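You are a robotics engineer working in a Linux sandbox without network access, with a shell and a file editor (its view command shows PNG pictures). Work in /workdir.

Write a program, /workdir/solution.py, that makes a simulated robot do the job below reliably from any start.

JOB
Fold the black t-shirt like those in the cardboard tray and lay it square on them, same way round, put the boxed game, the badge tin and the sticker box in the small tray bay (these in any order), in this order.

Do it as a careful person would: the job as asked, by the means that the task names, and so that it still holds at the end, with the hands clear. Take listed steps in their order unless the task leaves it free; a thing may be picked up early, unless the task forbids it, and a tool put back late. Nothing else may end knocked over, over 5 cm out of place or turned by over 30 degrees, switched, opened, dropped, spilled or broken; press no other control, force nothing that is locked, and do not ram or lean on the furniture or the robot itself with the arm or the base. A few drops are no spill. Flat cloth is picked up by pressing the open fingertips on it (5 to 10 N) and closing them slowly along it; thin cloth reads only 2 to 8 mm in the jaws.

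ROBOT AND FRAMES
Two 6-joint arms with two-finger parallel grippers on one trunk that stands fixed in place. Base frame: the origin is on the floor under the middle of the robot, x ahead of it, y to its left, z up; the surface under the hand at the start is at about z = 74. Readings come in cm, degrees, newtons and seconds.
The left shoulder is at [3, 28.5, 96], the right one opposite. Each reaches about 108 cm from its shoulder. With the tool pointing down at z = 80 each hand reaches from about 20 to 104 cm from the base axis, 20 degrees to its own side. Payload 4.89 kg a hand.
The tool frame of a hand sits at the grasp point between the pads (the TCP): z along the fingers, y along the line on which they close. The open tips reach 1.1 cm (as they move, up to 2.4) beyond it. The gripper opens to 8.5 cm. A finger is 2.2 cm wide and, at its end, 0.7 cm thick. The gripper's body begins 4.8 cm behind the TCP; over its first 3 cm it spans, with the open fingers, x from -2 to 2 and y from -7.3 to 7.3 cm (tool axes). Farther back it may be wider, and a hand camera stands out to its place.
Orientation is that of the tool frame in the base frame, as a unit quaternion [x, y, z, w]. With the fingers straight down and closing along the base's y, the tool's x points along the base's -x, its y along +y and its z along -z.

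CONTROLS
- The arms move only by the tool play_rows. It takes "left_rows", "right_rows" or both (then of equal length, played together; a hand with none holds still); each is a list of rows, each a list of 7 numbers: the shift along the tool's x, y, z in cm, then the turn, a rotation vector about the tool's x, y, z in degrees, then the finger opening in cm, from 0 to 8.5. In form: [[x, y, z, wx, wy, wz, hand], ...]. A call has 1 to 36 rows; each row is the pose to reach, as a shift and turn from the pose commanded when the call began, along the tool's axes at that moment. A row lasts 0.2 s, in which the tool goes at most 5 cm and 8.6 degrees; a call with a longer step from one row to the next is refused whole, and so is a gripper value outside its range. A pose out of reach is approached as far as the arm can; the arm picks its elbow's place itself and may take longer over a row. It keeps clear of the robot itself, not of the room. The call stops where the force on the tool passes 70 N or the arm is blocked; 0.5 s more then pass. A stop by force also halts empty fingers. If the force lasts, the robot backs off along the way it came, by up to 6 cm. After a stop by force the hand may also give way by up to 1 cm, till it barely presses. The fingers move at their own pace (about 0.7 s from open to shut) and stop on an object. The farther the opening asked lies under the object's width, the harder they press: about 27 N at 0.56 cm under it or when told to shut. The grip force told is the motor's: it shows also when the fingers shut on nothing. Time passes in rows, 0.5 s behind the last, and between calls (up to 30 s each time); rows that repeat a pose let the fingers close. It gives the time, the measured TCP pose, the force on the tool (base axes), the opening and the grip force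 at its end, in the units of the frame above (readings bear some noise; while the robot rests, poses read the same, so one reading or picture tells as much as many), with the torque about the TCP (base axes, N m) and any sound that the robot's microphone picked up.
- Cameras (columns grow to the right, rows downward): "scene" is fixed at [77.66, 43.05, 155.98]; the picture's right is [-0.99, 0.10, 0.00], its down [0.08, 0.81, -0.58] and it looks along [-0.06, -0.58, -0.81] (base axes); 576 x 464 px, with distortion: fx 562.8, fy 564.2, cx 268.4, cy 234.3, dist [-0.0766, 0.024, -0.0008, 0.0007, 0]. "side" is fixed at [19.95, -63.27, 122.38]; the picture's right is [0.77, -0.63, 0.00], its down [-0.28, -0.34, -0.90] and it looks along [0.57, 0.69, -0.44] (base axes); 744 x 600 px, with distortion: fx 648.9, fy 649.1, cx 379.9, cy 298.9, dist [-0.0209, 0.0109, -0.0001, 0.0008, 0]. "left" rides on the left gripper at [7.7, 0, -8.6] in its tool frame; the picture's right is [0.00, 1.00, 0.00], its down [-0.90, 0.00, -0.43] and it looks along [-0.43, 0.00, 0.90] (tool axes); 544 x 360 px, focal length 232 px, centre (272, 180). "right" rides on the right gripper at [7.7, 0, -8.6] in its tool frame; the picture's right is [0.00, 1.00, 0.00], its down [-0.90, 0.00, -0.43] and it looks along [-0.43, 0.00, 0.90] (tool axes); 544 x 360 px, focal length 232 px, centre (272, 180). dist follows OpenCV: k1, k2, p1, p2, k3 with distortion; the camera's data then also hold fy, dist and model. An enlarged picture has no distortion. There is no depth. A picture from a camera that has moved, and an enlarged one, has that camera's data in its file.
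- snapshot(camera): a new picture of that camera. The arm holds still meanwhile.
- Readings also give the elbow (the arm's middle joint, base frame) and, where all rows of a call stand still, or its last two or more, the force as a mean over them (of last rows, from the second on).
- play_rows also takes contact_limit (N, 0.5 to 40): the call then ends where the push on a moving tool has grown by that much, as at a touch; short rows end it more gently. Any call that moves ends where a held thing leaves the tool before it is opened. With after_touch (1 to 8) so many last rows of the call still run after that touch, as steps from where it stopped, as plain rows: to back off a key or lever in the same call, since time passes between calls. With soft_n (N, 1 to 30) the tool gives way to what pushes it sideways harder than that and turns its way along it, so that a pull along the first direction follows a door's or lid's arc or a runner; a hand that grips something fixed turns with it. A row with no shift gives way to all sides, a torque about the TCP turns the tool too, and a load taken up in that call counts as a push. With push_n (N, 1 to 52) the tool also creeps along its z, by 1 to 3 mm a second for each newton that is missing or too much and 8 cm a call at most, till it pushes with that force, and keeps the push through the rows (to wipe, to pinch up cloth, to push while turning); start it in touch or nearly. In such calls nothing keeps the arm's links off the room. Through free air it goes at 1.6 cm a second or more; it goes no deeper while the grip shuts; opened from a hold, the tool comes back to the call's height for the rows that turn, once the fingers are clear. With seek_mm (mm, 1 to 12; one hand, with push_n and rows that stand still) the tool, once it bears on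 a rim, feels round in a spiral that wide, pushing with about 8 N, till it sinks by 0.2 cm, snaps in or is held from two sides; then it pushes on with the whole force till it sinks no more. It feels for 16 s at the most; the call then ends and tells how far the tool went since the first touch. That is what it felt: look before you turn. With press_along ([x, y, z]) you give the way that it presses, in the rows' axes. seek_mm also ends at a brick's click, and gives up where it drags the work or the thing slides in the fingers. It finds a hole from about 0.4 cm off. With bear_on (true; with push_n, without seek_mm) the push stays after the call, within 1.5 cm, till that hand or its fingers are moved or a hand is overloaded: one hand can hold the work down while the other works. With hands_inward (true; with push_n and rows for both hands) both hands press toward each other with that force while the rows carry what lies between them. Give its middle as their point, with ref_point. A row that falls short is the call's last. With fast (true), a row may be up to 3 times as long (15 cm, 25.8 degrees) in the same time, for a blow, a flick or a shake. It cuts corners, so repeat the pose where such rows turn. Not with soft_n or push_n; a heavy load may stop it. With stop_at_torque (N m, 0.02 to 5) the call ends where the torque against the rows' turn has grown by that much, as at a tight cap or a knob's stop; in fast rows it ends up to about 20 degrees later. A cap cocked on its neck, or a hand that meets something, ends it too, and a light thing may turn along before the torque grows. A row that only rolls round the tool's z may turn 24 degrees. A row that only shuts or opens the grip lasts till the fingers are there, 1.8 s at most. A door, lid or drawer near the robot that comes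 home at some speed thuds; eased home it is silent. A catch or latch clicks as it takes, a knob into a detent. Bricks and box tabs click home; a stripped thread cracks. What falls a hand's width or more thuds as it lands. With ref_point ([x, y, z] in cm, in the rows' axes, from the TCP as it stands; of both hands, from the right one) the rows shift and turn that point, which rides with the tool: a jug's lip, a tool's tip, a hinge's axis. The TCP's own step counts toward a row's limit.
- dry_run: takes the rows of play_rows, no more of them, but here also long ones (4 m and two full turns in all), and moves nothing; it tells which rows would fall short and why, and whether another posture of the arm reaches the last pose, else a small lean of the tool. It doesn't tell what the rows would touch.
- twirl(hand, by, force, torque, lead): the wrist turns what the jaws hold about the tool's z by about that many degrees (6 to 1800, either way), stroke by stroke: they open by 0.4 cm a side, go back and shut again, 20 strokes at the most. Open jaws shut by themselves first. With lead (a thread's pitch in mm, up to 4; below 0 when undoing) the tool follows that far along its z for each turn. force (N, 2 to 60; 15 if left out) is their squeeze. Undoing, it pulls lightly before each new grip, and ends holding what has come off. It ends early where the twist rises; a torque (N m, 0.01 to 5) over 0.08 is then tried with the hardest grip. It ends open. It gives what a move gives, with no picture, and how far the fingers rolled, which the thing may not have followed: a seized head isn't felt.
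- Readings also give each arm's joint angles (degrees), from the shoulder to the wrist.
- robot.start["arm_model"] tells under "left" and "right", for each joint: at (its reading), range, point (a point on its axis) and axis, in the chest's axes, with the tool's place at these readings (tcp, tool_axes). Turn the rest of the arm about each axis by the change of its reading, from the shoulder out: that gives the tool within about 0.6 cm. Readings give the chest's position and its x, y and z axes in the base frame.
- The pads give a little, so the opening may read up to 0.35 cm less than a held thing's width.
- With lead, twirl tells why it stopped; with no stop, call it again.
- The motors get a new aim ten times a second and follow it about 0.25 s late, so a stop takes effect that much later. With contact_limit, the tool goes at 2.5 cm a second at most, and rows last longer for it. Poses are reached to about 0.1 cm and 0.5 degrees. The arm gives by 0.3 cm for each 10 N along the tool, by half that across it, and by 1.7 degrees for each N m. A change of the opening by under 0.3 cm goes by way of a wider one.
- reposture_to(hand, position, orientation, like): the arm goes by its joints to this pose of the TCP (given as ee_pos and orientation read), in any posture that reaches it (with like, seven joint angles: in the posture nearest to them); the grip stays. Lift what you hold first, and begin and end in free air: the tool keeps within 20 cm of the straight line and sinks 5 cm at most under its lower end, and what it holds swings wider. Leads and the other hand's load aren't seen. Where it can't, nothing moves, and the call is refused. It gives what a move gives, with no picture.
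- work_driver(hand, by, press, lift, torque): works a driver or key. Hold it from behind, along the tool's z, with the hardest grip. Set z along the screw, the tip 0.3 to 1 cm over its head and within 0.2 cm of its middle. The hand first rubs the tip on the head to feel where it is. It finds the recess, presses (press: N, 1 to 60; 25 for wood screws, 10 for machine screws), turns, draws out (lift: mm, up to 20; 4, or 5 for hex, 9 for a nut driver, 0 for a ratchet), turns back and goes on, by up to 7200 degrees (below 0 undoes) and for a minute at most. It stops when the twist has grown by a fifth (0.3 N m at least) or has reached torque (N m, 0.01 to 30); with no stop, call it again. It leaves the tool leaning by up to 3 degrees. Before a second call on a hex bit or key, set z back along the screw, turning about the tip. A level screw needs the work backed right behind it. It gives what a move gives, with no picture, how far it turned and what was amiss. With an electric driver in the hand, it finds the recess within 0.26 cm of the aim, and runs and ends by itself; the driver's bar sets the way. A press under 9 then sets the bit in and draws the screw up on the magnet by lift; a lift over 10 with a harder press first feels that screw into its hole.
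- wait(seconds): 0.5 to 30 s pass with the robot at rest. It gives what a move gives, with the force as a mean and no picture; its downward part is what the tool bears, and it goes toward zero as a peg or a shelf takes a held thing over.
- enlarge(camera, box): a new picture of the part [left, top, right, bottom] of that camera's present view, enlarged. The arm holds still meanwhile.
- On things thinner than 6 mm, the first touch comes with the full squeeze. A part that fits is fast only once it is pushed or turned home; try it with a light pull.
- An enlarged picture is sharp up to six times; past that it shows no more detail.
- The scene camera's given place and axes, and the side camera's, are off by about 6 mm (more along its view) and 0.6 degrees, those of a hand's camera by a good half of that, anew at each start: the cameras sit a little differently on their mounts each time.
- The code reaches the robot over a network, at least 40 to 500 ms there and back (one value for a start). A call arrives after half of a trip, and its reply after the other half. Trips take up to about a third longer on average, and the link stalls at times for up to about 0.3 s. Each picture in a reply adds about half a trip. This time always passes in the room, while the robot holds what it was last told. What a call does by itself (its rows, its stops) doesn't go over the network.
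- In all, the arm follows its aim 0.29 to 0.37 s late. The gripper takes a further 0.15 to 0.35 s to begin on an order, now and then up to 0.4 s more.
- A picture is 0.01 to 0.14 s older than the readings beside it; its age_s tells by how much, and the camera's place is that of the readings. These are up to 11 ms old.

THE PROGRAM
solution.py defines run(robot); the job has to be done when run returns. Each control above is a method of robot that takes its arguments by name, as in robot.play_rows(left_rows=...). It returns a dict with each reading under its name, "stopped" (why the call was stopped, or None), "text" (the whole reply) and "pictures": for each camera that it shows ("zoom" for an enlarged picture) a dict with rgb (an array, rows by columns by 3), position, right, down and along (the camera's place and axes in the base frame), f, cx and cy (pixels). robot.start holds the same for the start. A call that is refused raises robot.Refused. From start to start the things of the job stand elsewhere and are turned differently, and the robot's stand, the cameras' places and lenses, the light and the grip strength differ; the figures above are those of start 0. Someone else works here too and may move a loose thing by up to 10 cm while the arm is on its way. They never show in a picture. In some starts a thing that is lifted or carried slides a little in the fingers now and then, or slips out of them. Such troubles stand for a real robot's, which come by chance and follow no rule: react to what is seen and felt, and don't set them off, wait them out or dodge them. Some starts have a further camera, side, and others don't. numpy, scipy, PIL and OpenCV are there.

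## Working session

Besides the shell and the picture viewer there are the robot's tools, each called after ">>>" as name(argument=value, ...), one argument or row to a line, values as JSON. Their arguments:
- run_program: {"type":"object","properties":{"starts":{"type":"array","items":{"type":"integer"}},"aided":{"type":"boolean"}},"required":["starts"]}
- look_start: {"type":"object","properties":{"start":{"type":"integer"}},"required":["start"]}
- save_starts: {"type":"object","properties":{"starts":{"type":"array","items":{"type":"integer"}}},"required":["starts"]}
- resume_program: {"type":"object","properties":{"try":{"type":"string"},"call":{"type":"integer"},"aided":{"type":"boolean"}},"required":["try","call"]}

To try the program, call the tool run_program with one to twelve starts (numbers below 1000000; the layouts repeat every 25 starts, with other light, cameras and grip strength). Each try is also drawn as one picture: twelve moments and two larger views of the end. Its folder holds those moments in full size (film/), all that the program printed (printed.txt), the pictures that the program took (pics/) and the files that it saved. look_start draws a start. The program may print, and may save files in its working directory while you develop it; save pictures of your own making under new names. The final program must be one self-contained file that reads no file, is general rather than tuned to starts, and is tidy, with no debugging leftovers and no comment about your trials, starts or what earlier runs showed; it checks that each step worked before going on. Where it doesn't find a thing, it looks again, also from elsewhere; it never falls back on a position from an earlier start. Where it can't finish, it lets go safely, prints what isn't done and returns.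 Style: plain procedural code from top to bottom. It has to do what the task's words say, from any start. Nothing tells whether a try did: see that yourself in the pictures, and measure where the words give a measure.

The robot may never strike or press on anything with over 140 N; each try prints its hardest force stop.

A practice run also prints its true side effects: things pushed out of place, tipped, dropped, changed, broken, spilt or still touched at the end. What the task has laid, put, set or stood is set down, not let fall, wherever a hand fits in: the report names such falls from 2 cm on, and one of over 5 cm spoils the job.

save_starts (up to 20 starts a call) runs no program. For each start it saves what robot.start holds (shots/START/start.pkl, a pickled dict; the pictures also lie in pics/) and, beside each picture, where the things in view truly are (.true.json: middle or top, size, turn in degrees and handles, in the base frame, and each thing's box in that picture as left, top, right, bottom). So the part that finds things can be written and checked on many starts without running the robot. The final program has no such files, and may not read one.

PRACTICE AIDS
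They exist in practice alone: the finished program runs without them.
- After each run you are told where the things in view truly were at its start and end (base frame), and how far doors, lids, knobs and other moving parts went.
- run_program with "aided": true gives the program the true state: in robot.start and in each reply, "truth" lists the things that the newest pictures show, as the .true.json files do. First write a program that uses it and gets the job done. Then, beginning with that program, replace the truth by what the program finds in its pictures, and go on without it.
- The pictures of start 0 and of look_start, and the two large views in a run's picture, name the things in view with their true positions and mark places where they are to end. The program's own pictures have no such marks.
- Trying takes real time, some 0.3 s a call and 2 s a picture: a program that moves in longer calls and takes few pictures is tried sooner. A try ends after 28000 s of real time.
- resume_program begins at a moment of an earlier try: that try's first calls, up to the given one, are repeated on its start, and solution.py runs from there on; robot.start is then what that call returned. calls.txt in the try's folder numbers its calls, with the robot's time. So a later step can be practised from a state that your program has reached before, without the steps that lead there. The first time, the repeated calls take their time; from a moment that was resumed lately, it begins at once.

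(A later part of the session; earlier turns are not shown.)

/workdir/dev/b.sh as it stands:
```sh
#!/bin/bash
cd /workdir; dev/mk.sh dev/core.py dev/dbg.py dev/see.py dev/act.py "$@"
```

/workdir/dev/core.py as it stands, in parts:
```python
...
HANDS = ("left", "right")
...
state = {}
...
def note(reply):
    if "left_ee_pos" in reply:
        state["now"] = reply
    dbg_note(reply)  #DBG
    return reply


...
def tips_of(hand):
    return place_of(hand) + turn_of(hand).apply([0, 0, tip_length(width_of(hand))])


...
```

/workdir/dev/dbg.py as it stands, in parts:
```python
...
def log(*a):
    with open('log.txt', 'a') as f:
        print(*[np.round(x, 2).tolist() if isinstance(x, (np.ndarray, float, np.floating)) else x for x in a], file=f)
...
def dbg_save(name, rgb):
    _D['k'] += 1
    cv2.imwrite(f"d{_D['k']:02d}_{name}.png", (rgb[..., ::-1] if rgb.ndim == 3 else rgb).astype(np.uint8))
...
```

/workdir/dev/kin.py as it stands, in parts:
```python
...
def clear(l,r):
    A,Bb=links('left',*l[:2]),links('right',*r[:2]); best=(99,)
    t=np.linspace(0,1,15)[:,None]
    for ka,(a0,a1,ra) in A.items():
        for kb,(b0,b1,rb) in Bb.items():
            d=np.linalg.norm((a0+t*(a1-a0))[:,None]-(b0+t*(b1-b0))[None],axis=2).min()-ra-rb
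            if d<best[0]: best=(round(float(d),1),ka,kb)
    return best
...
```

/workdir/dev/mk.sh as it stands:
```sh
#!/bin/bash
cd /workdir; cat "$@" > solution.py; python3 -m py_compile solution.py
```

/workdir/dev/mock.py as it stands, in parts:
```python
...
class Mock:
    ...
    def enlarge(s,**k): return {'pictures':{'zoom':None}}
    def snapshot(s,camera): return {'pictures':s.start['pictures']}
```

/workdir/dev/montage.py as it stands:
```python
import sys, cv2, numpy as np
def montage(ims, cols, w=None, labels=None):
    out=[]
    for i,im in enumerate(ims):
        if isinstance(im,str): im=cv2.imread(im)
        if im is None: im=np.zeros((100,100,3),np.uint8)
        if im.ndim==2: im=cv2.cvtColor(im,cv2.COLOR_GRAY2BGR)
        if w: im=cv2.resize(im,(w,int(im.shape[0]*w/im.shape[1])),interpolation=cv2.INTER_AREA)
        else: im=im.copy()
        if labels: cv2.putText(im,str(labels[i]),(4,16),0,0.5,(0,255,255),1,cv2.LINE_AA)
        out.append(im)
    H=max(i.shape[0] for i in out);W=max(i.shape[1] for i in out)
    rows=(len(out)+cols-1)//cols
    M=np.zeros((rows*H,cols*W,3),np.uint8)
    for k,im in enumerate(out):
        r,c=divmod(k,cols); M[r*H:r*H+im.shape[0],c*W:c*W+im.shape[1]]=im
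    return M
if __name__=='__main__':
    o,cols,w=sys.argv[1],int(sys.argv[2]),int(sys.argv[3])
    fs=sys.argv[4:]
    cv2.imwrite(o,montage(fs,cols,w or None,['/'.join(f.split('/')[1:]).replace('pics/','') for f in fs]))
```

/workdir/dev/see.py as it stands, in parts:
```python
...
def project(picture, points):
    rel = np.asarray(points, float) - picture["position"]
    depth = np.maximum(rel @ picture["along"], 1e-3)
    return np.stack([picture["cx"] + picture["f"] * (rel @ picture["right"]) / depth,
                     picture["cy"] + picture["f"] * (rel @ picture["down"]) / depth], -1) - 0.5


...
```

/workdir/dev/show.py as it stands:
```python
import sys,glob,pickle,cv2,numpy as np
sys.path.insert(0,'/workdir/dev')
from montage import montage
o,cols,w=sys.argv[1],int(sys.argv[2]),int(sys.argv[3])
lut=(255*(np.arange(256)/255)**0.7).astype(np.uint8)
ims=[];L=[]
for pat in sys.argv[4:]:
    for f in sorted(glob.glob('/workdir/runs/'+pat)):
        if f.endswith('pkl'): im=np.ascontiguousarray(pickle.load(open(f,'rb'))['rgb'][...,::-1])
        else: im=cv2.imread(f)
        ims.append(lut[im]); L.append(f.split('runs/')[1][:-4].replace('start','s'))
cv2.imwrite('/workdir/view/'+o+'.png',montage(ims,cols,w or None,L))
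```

View /workdir/view/e9.png

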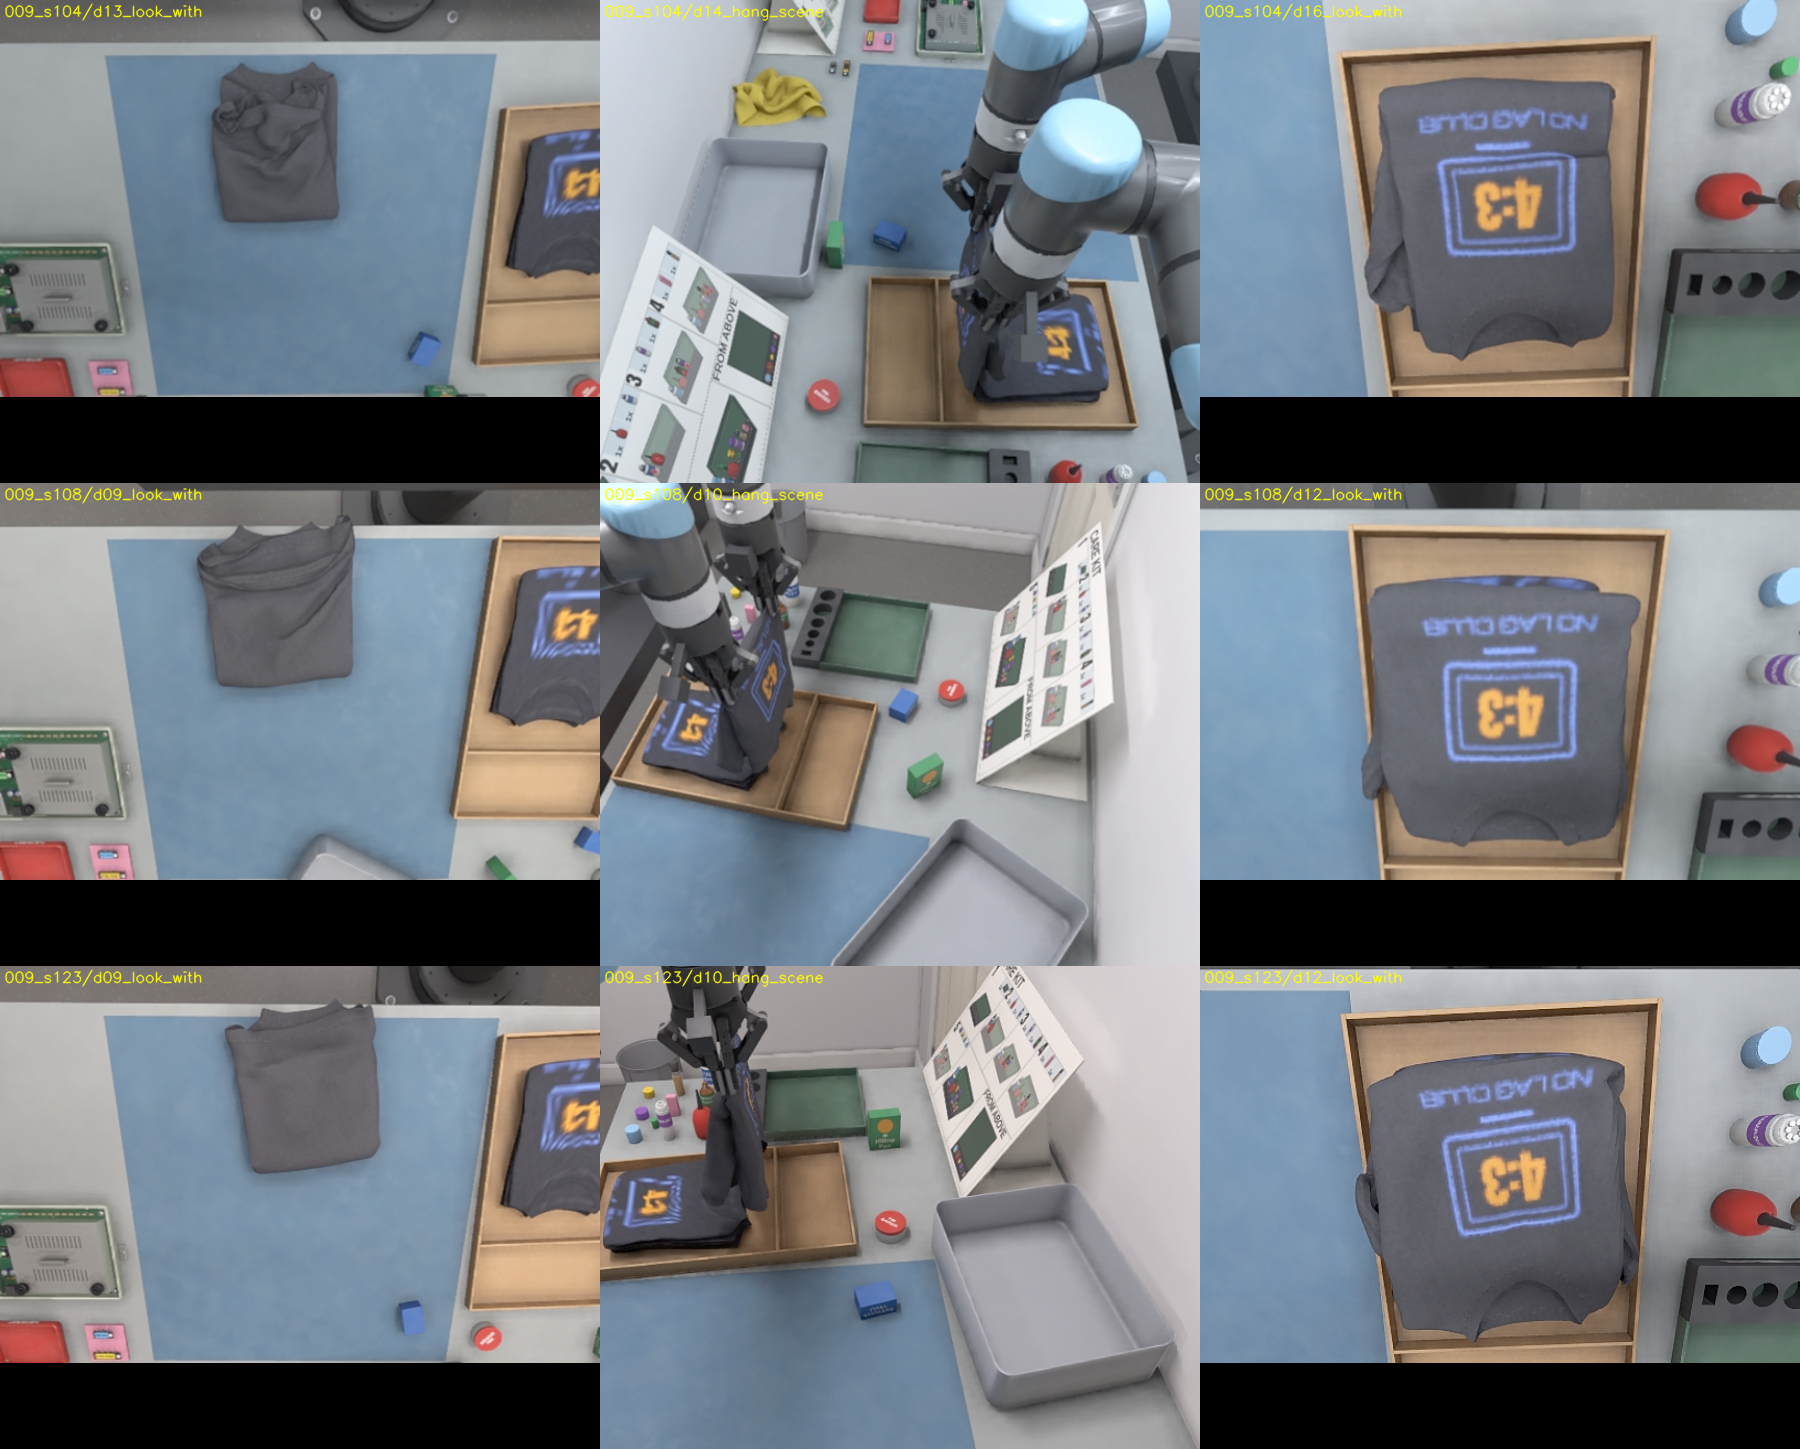

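View /workdir/view/e9b.png

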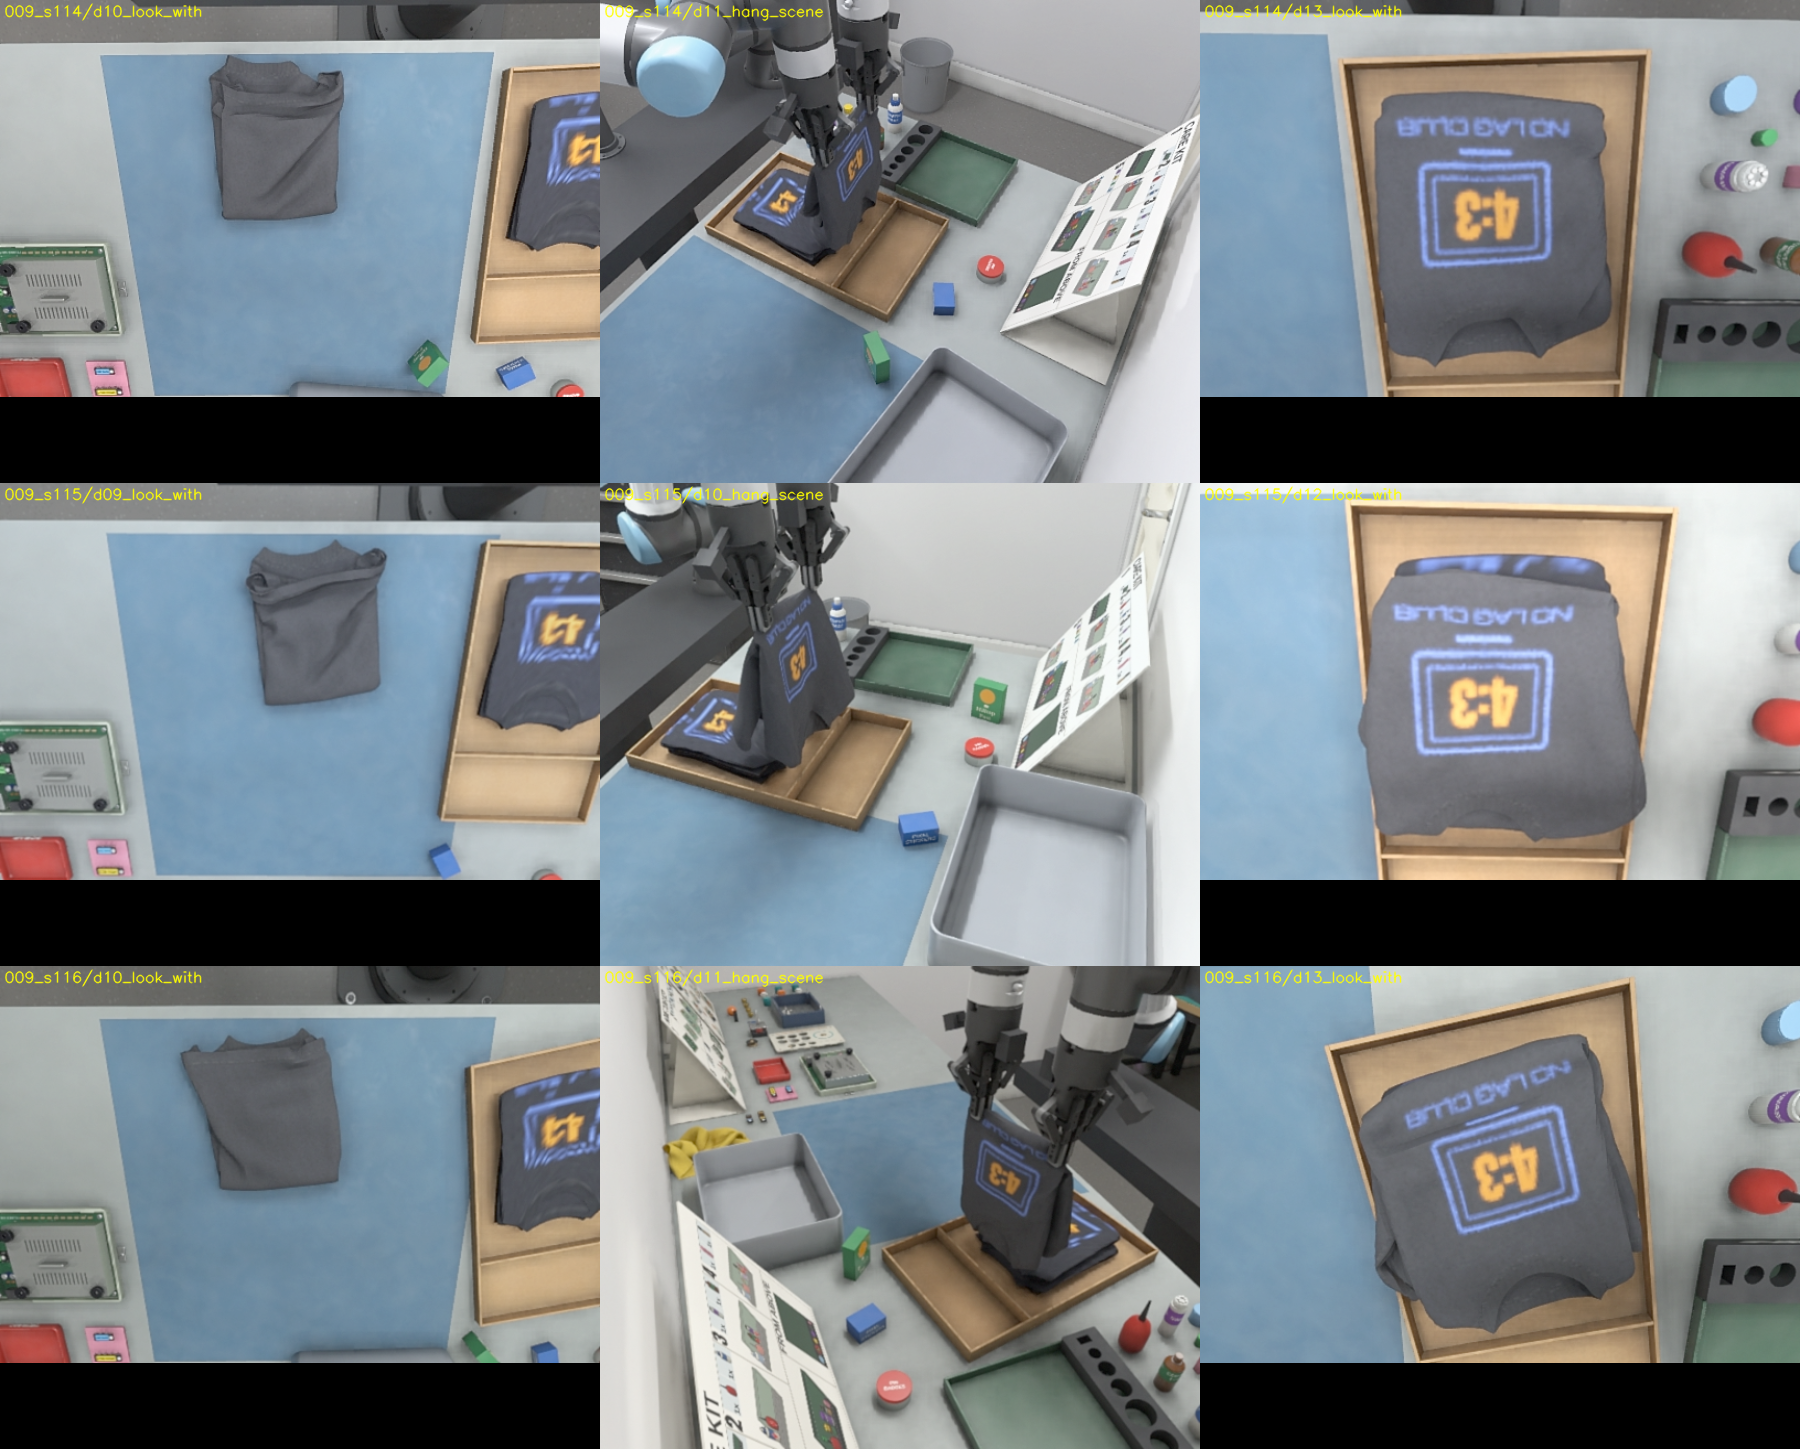

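```bash
cd /workdir
for s in 100 102 107 118 104; do echo "== $s"; sed -n '1,/TROUBLE\|far end/p' runs/009_start$s/log.txt | grep -E "^PIC|^hem|^flat|^lay|^spread|^fold|^edges|n=10 .*g[1-9]|\[spread_out|^letter" | grep -v go_to | sed 's/real=[0-9]* //; s/array//g; s/F\[[^]]*\] //g; s/\(\.[0-9]\)[0-9]\{3,\}/\1/g; s/the force on.*//' | cut -c1-150 | tail -n +3| head -24; done; python3 dev/show.py f9 4 480 '009_start100/d0[4-7]*pkl' '009_start102/d0[3-4]*pkl' '009_start107/d0[4-5]*pkl' '009_start118/d0[5-8]*pkl' '009_start104/d0[4-7]*pkl'
```

```text
== 100
PIC 3 look_with
hem ([41.2, -33.1, 53.2], 1.78) ([46.9, -32.7, 211.7], 2.53)
spread {'left': ([ 42.0, -22.2]), 'right': ([ 52.9, -40.2])} [53.4, -19.88] 121.37
[pinch] t=22.7 n=10 l:[42.2, -22.4, 0.2] e0.7 w0.43 g4.0 r:[53.1, -40.2, 0.4] e0.3 w0.44 g2.9 
[spread_out] t=33.6 n=17 l:[31.5, -19.9, 39.9] e0.0 w0.41 g3.7 r:[76.3, -19.9, 40.2] e0.2 w0.28 g30.8 
PIC 4 look_with
hem ([53.0, -20.3, -88.0], 0.32) ([37.3, -35.4, -1.3], 0.81) ([69.1, -35.1, 181.7], 0.79)
lettering 10.12 26.32 3.5
flat [54.84, -50.11, 93.51] 29.82 0.95 0.0 949.88 -4.65
lay {'left': ([ 38.8, -21.0]), 'right': ([ 67.2, -20.0  ])} [25.0, -38.88, 6.0] -85.96
[pinch] t=53.2 n=10 l:[38.9, -21.0, 0.2] e0.5 w0.23 g21.6 r:[67.3, -20.0, 0.2] e0.7 w0.16 g28.7 
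PIC 5 look_with
hem ([71.2, -36.4, 181.0], 1.36) ([32.3, -35.3, -4.0], 1.26) ([58.5, -55.3, 116.0], 1.75)
spread {'left': ([ 35.9, -22.1]), 'right': ([ 71.3, -48.8])} [53.4, -19.88] 142.95
[pinch] t=85.7 n=10 l:[36.0, -22.1, 0.2] e0.4 w0.39 g31.1 r:[71.4, -48.7, 0.2] e0.5 w0.45 g6.0 
[spread_out] t=96.2 n=18 l:[31.5, -20.0, 39.7] e0.1 w0.39 g31.1 r:[76.5, -19.9, 40.0] e0.1 w0.41 g5.3 
PIC 6 look_with
hem ([49.8, -48.0, 86.0], 1.09) ([43.6, -29.7, -46.6], 1.38) ([49.8, -48.1, 86.4], 1.09)
spread {'left': ([ 36.6, -38.2]), 'right': ([ 74.3, -50.7])} [53.4, -19.88] 161.57
[pinch] t=121.7 n=10 l:[36.9, -38.4, 0.2] e0.6 w0.34 g13.4 r:[74.4, -50.7, 0.0] e0.7 w0.32 g30.7 
[spread_out] t=134.4 n=17 l:[31.5, -19.9, 39.9] e0.1 w0.27 g30.7 r:[76.5, -19.7, 39.9] e0.2 w0.32 g30.5 
PIC 7 look_with
hem ([47.8, -50.2, 96.6], 0.9) ([39.8, -36.5, -55.0], 1.05) ([58.8, -37.4, 232.7], 1.12)
spread {'left': ([ 33.4, -51.2]), 'right': ([ 73.2, -51.4])} [53.4, -19.88] 179.66
== 102
PIC 3 look_with
hem ([39.5, -39.5, 34.1], 1.9) ([50.6, -29.6, 235.0], 1.78) ([44.8, -30.6, 31.7], 2.53)
spread {'left': ([ 38.7, -22.7]), 'right': ([ 49.2, -40.9])} [51.5, -25.88] 120.04
[pinch] t=26.1 n=10 l:[38.6, -22.9, 0.4] e0.6 w0.33 g42.7 r:[49.6, -40.9, 0.2] e0.7 w0.33 g6.5 
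[spread_out] t=36.4 n=17 l:[29.5, -26.0, 39.6] e0.3 w0.33 g42.5 r:[74.3, -25.8, 40.3] e0.3 w0.33 g5.9 
PIC 4 look_with
hem ([65.6, -40.0, 189.1], 0.74) ([50.7, -54.9, 91.3], 0.5) ([65.6, -40.0, 189.1], 0.74)
lettering 66.31 1.46 -0.57
lay {'left': ([ 36.4, -54.9]), 'right': ([ 64.8, -54.3])} [21.25, -41.88, 3.0] -88.27
== 107
PIC 3 look_with
hem ([52.2, -32.7, 234.7], 2.21) ([44.4, -45.0, 31.6], 1.89) ([49.7, -36.2, 31.1], 2.52)
spread {'left': ([ 44.0, -28.2]), 'right': ([ 54.4, -46.4])} [53.7, -27.38] 120.04
[pinch] t=24.7 n=10 l:[44.0, -28.4, 0.4] e0.9 w0.66 g3.9 r:[54.8, -46.7, 0.1] e0.7 w0.28 g20.6 
[spread_out] t=35.4 n=18 l:[31.8, -27.3, 39.8] e0.3 w0.36 g20.7 r:[76.7, -27.4, 40.1] e0.1 w0.28 g20.7 
PIC 4 look_with
hem ([54.0, -57.4, 90.2], 0.73) ([66.9, -41.6, 191.9], 0.53) ([66.9, -41.6, 191.9], 0.53)
lettering 71.81 9.83 3.6
spread {'left': ([ 49.25, -30.5 ]), 'right': ([ 72.75, -57.25])} [53.7, -27.38] 131.3
[pinch] t=58.2 n=10 l:[49.6, -30.5, 0.2] e0.4 w0.41 g12.8 r:[72.7, -57.2, 0.2] e0.5 w0.38 g21.1 
[spread_out] t=68.9 n=17 l:[34.0, -27.4, 39.9] e2.1 w0.35 g20.9 r:[74.4, -27.5, 39.8] e2.1 w0.38 g20.9 stopped in row 15 (left hand): 
PIC 5 look_with
hem ([37.4, -40.9, -35.3], 1.35) ([37.5, -40.9, -35.4], 1.35) ([47.9, -59.0, 100.8], 1.04)
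spread {'left': ([ 68.8, -41.2]), 'right': ([ 30.4, -53.2])} [53.7, -27.38] 17.49
== 118
PIC 3 look_with
hem ([40.6, -30.8, 53.6], 2.21) ([42.4, -27.5, 211.8], 2.54)
spread {'left': ([ 37.5, -17.0]), 'right': ([ 48.7, -34.9])} [51.5, -14.5] 121.88
[pinch] t=18.8 n=10 l:[37.6, -17.1, 0.2] e0.6 w0.32 g38.2 r:[48.8, -34.9, 0.3] e0.5 w0.6 g6.7 
[spread_out] t=29.7 n=17 l:[29.5, -14.7, 39.8] e0.1 w0.32 g38.0 r:[74.5, -14.5, 40.1] e0.1 w0.55 g4.8 
PIC 4 look_with
hem ([52.0, -15.3, -87.8], 0.39) ([51.8, -41.4, 89.5], 0.89) ([68.3, -30.1, 182.1], 0.93)
flat [57.9, -42.39, 102.32] 27.72 0.93 0.0 925.81 -9.77
lay {'left': ([ 37.8, -16.0]), 'right': ([ 66.1, -14.9 ])} [25.25, -32.5, 0.0] -92.16
[pinch] t=46.6 n=10 l:[37.8, -16.3, 0.2] e0.7 w0.16 g28.3 r:[66.4, -14.9, 0.2] e0.5 w0.14 g38.0 
PIC 5 look_with
hem ([68.2, -33.0, 181.1], 0.21) ([27.2, -28.8, -13.1], 1.24) ([27.5, -43.9, 28.6], 1.16)
flat [24.58, -33.38, 0.46] 43.62 0.17 15.4 1407.12 -1.51
fold -1 11.5 23.3 12.6
[pinch] t=70.0 n=10 r:[36.1, -54.7, 0.4] e0.6 w0.35 g6.7 
PIC 6 look_with
edges [8.2, 8.3, 8.3, 8.2, 8.1, 8.4, 8.9, 10.2, 11.2, 12.8]
fold -1 39.0 13.0 2.3
[pinch] t=88.2 n=10 r:[63.8, -44.2, 0.2] e0.6 w0.44 g7.4 
PIC 7 look_with
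edges [8.2, 8.3, 8.3, 8.2, 8.1, 8.4, 8.9, 9.2, 8.7, 8.1]
== 104
PIC 3 look_with
hem ([45.9, -18.3, 53.5], 1.77) ([51.4, -17.3, 211.6], 2.54)
spread {'left': ([47.0, -7.2]), 'right': ([ 57.7, -25.4])} [55.3, -7.5] 120.56
[pinch] t=17.6 n=10 l:[47.1, -7.3, 0.2] e0.5 w0.28 g36.9 r:[57.9, -25.4, 0.2] e0.4 w0.21 g31.0 
[spread_out] t=25.9 n=17 l:[33.4, -7.6, 39.8] e0.4 w0.28 g36.6 r:[78.4, -7.5, 40.1] e0.1 w0.21 g31.0 
PIC 4 look_with
hem ([53.7, -8.7, -86.8], 0.31) ([38.4, -24.1, -0.7], 0.98) ([55.4, -35.8, 95.9], 0.57)
lettering 6.0 25.26 3.5
flat [50.38, -37.23, 83.41] 28.75 0.7 0.0 910.69 -0.93
lay {'left': ([39.5, -9.6]), 'right': ([67.8, -8.0])} [31.75, -25.5, 0.0] -93.17
[pinch] t=48.5 n=10 l:[39.5, -9.7, 0.3] e0.5 w0.36 g6.4 r:[68.1, -8.0, 0.2] e0.5 w0.26 g15.7 
PIC 5 look_with
hem ([39.6, -24.0, -7.4], 1.29) ([64.0, -43.0, 129.2], 1.22) ([63.3, -14.4, 259.3], 1.05)
spread {'left': ([ 46.0, -10.7]), 'right': ([ 52.9, -51.7])} [55.3, -8.5] 99.67
[pinch] t=80.5 n=10 l:[46.1, -10.5, 0.3] e0.3 w0.68 g6.0 r:[53.3, -51.7, 0.2] e0.6 w0.31 g37.2 
[spread_out] t=92.9 n=17 l:[33.3, -8.6, 40.0] e0.3 w0.64 g5.4 r:[78.1, -8.4, 40.1] e0.2 w0.31 g37.0 
PIC 6 look_with
hem ([52.5, -8.0, -88.6], 0.27) ([68.7, -22.6, 182.2], 0.51) ([68.7, -22.7, 182.0], 0.51)
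flat [52.45, -39.61, 89.84] 31.62 1.1 0.0 1053.56 -1.37
lay {'left': ([38.3, -8.5]), 'right': ([66.7 , -7.8])} [31.75, -25.5, 0.0] -91.4
[pinch] t=111.5 n=10 l:[38.9, -8.7, 0.2] e0.3 w0.25 g28.2 r:[67.0, -7.8, 0.2] e0.7 w0.23 g30.0 
PIC 7 look_with
hem ([75.3, -25.6, 183.2], 0.18) ([34.7, -21.7, -10.1], 1.1) ([34.3, -34.6, 26.8], 1.21)
flat [32.38, -27.6, 2.71] 42.95 0.23 15.5 1366.0 -1.11
```

View /workdir/view/f9.png

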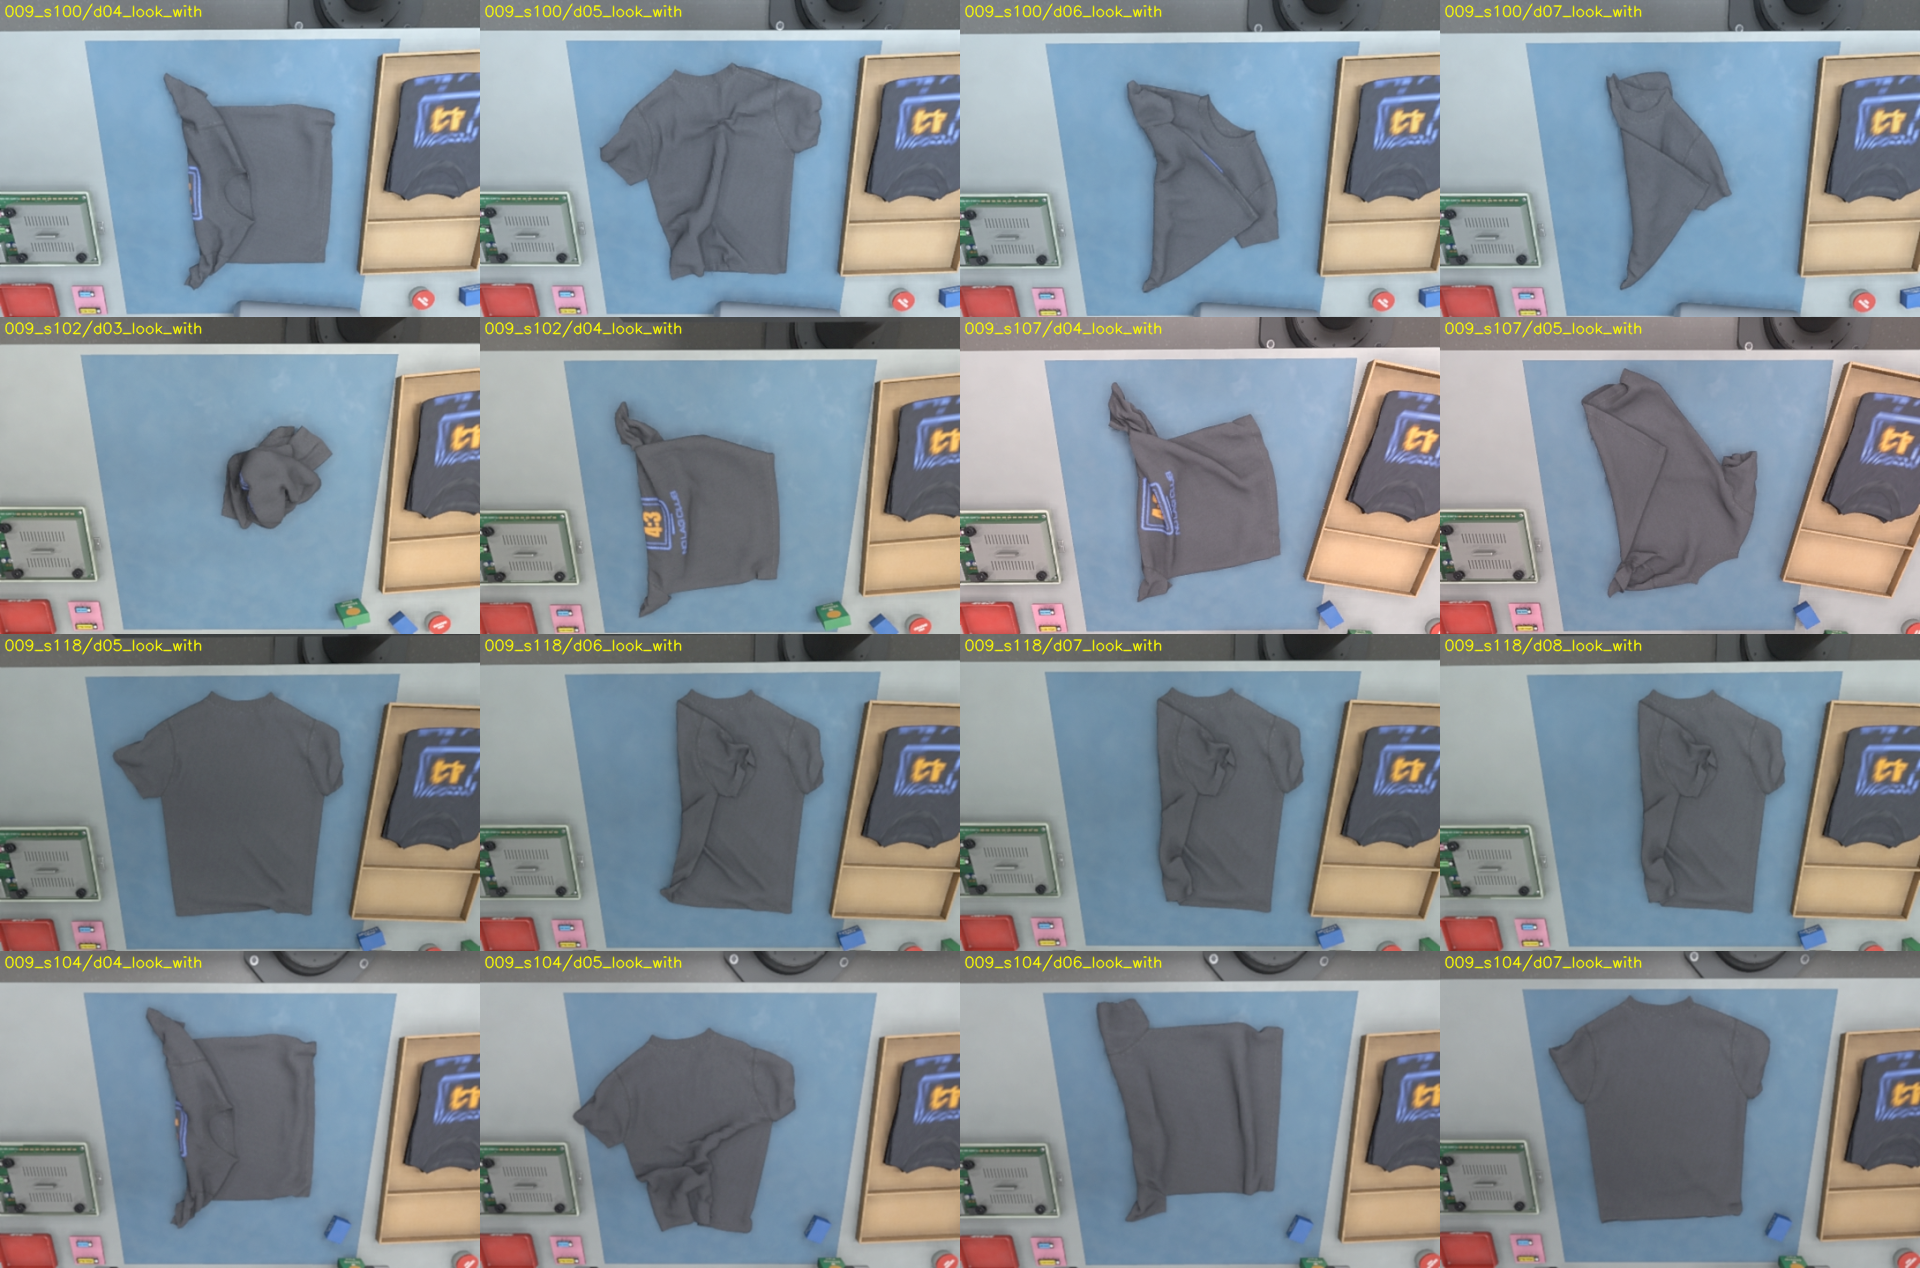

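```bash
cd /workdir && grep -E "carry|let_go" runs/009_start104/log.txt | head -7 | cut -c1-170; sed -n 17,25p runs/009_start104/calls.txt; cat > dev/x1.py <<'E'

def zoom_on(robot, cam, p, name, r=22):
    pic = robot.snapshot(camera=cam)['pictures'][cam]
    c = project(pic, p); s = r * pic['f'] / ((p - pic['position']) @ pic['along'])
    h, w = pic['rgb'].shape[:2]
    dbg_save(name, robot.enlarge(camera=cam, box=[int(max(0, c[0] - s)), int(max(0, c[1] - s)), int(min(w, c[0] + s)), int(min(h, c[1] + s))])['pictures']['zoom']['rgb'])

def resume_set_up(robot, grip):
    state.clear(); note(robot.start)
    state["base"] = {'left': np.array([6., 42, 96]), 'right': np.array([6., -42, 96])}
    state["grip"] = {h: grip for h in HANDS}; state["white"] = {h: 0 for h in HANDS}
E
cat > dev/x2.py <<'E'
def run(robot):
    resume_set_up(robot, 3.0)
    p = tips_of('right')
    dbg_save('a_hand', robot.snapshot(camera='right')['pictures']['right']['rgb'])
    dbg_save('a_left', robot.snapshot(camera='left')['pictures']['left']['rgb'])
    zoom_on(robot, 'scene', p, 'a_scene', 12)
    log(robot.wait(seconds=1.0)['right_ft_force'])
    for rows in ({'left_rows': [[0,0,-5,0,0,0,3]]}, {'left_rows': [[0,0,-5,0,0,0,3],[-28,0,-5,0,0,0,3]]}, {'left_rows': [[0,0,-5,0,0,0,3],[0,50,-5,0,0,0,3]],'right_rows': [[0,0,-5,0,0,0,3]]*2}):
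        r = robot.dry_run(**rows); log({k: v for k, v in r.items() if k != 'truth'})
E
dev/b.sh dev/x1.py dev/x2.py
```

```text
[carry] t=21.6 real=372 n=11 l:[41.3, -7.5, 40.1] e0.1 F[-0.5, -0.4, -0.4] w0.28 g36.7 r:[69.4, -7.5, 39.7] e0.3 F[0.7, 0.1, 0.1] w0.21 g30.6 
[carry] t=30.2 real=691 n=17 l:[35.3, -38.5, 1.4] e0.1 F[0.2, 0.3, -0.3] w0.28 g37.2 r:[75.2, -38.5, 1.4] e0.1 F[0.5, -0.2, 0.2] w0.21 g31.1 
[let_go] t=32.6 real=767 n=6 l:[35.2, -34.8, 9.1] e0.2 F[-0.1, 0.3, 0.3] w2.49 g0.0 r:[72.8, -37.6, 9.1] e0.1 F[0.0, -0.3, -0.2] w2.54 g0.1 
[carry] t=55.9 real=1230 n=22 l:[32.0, -11.1, 47.8] e0.4 F[0.1, 0.2, 0.0] w0.33 g3.9 r:[31.7, -40.1, 47.3] e0.7 F[-0.2, 0.6, -0.3] w0.26 g15.8 
[carry] t=60.8 real=1338 n=20 l:[74.3, -11.6, 1.1] e0.6 F[-0.5, 0.6, -0.6] w0.24 g37.0 r:[74.6, -40.1, 1.3] e0.5 F[0.2, -0.4, 0.2] w0.26 g15.9 
[let_go] t=63.1 real=1385 n=5 l:[75.5, -11.5, 8.6] e0.3 F[0.3, -0.4, 0.4] w3.04 g0.1 r:[75.6, -40.0, 8.9] e0.1 F[-0.1, 0.3, -1.0] w3.02 g0.1 
[carry] t=87.7 real=1939 n=16 l:[41.2, -8.7, 39.7] e0.3 F[-0.1, -0.2, -0.1] w0.64 g5.6 r:[69.4, -8.5, 39.5] e0.5 F[0.4, -0.6, -0.6] w0.31 g36.7 
17 40.0 s play_rows
18 48.5 s play_rows
19 50.6 s play_rows
20 55.9 s play_rows
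21 60.8 s play_rows
22 63.1 s play_rows
23 65.6 s play_rows
24 65.8 s enlarge
25 69.5 s play_rows
```

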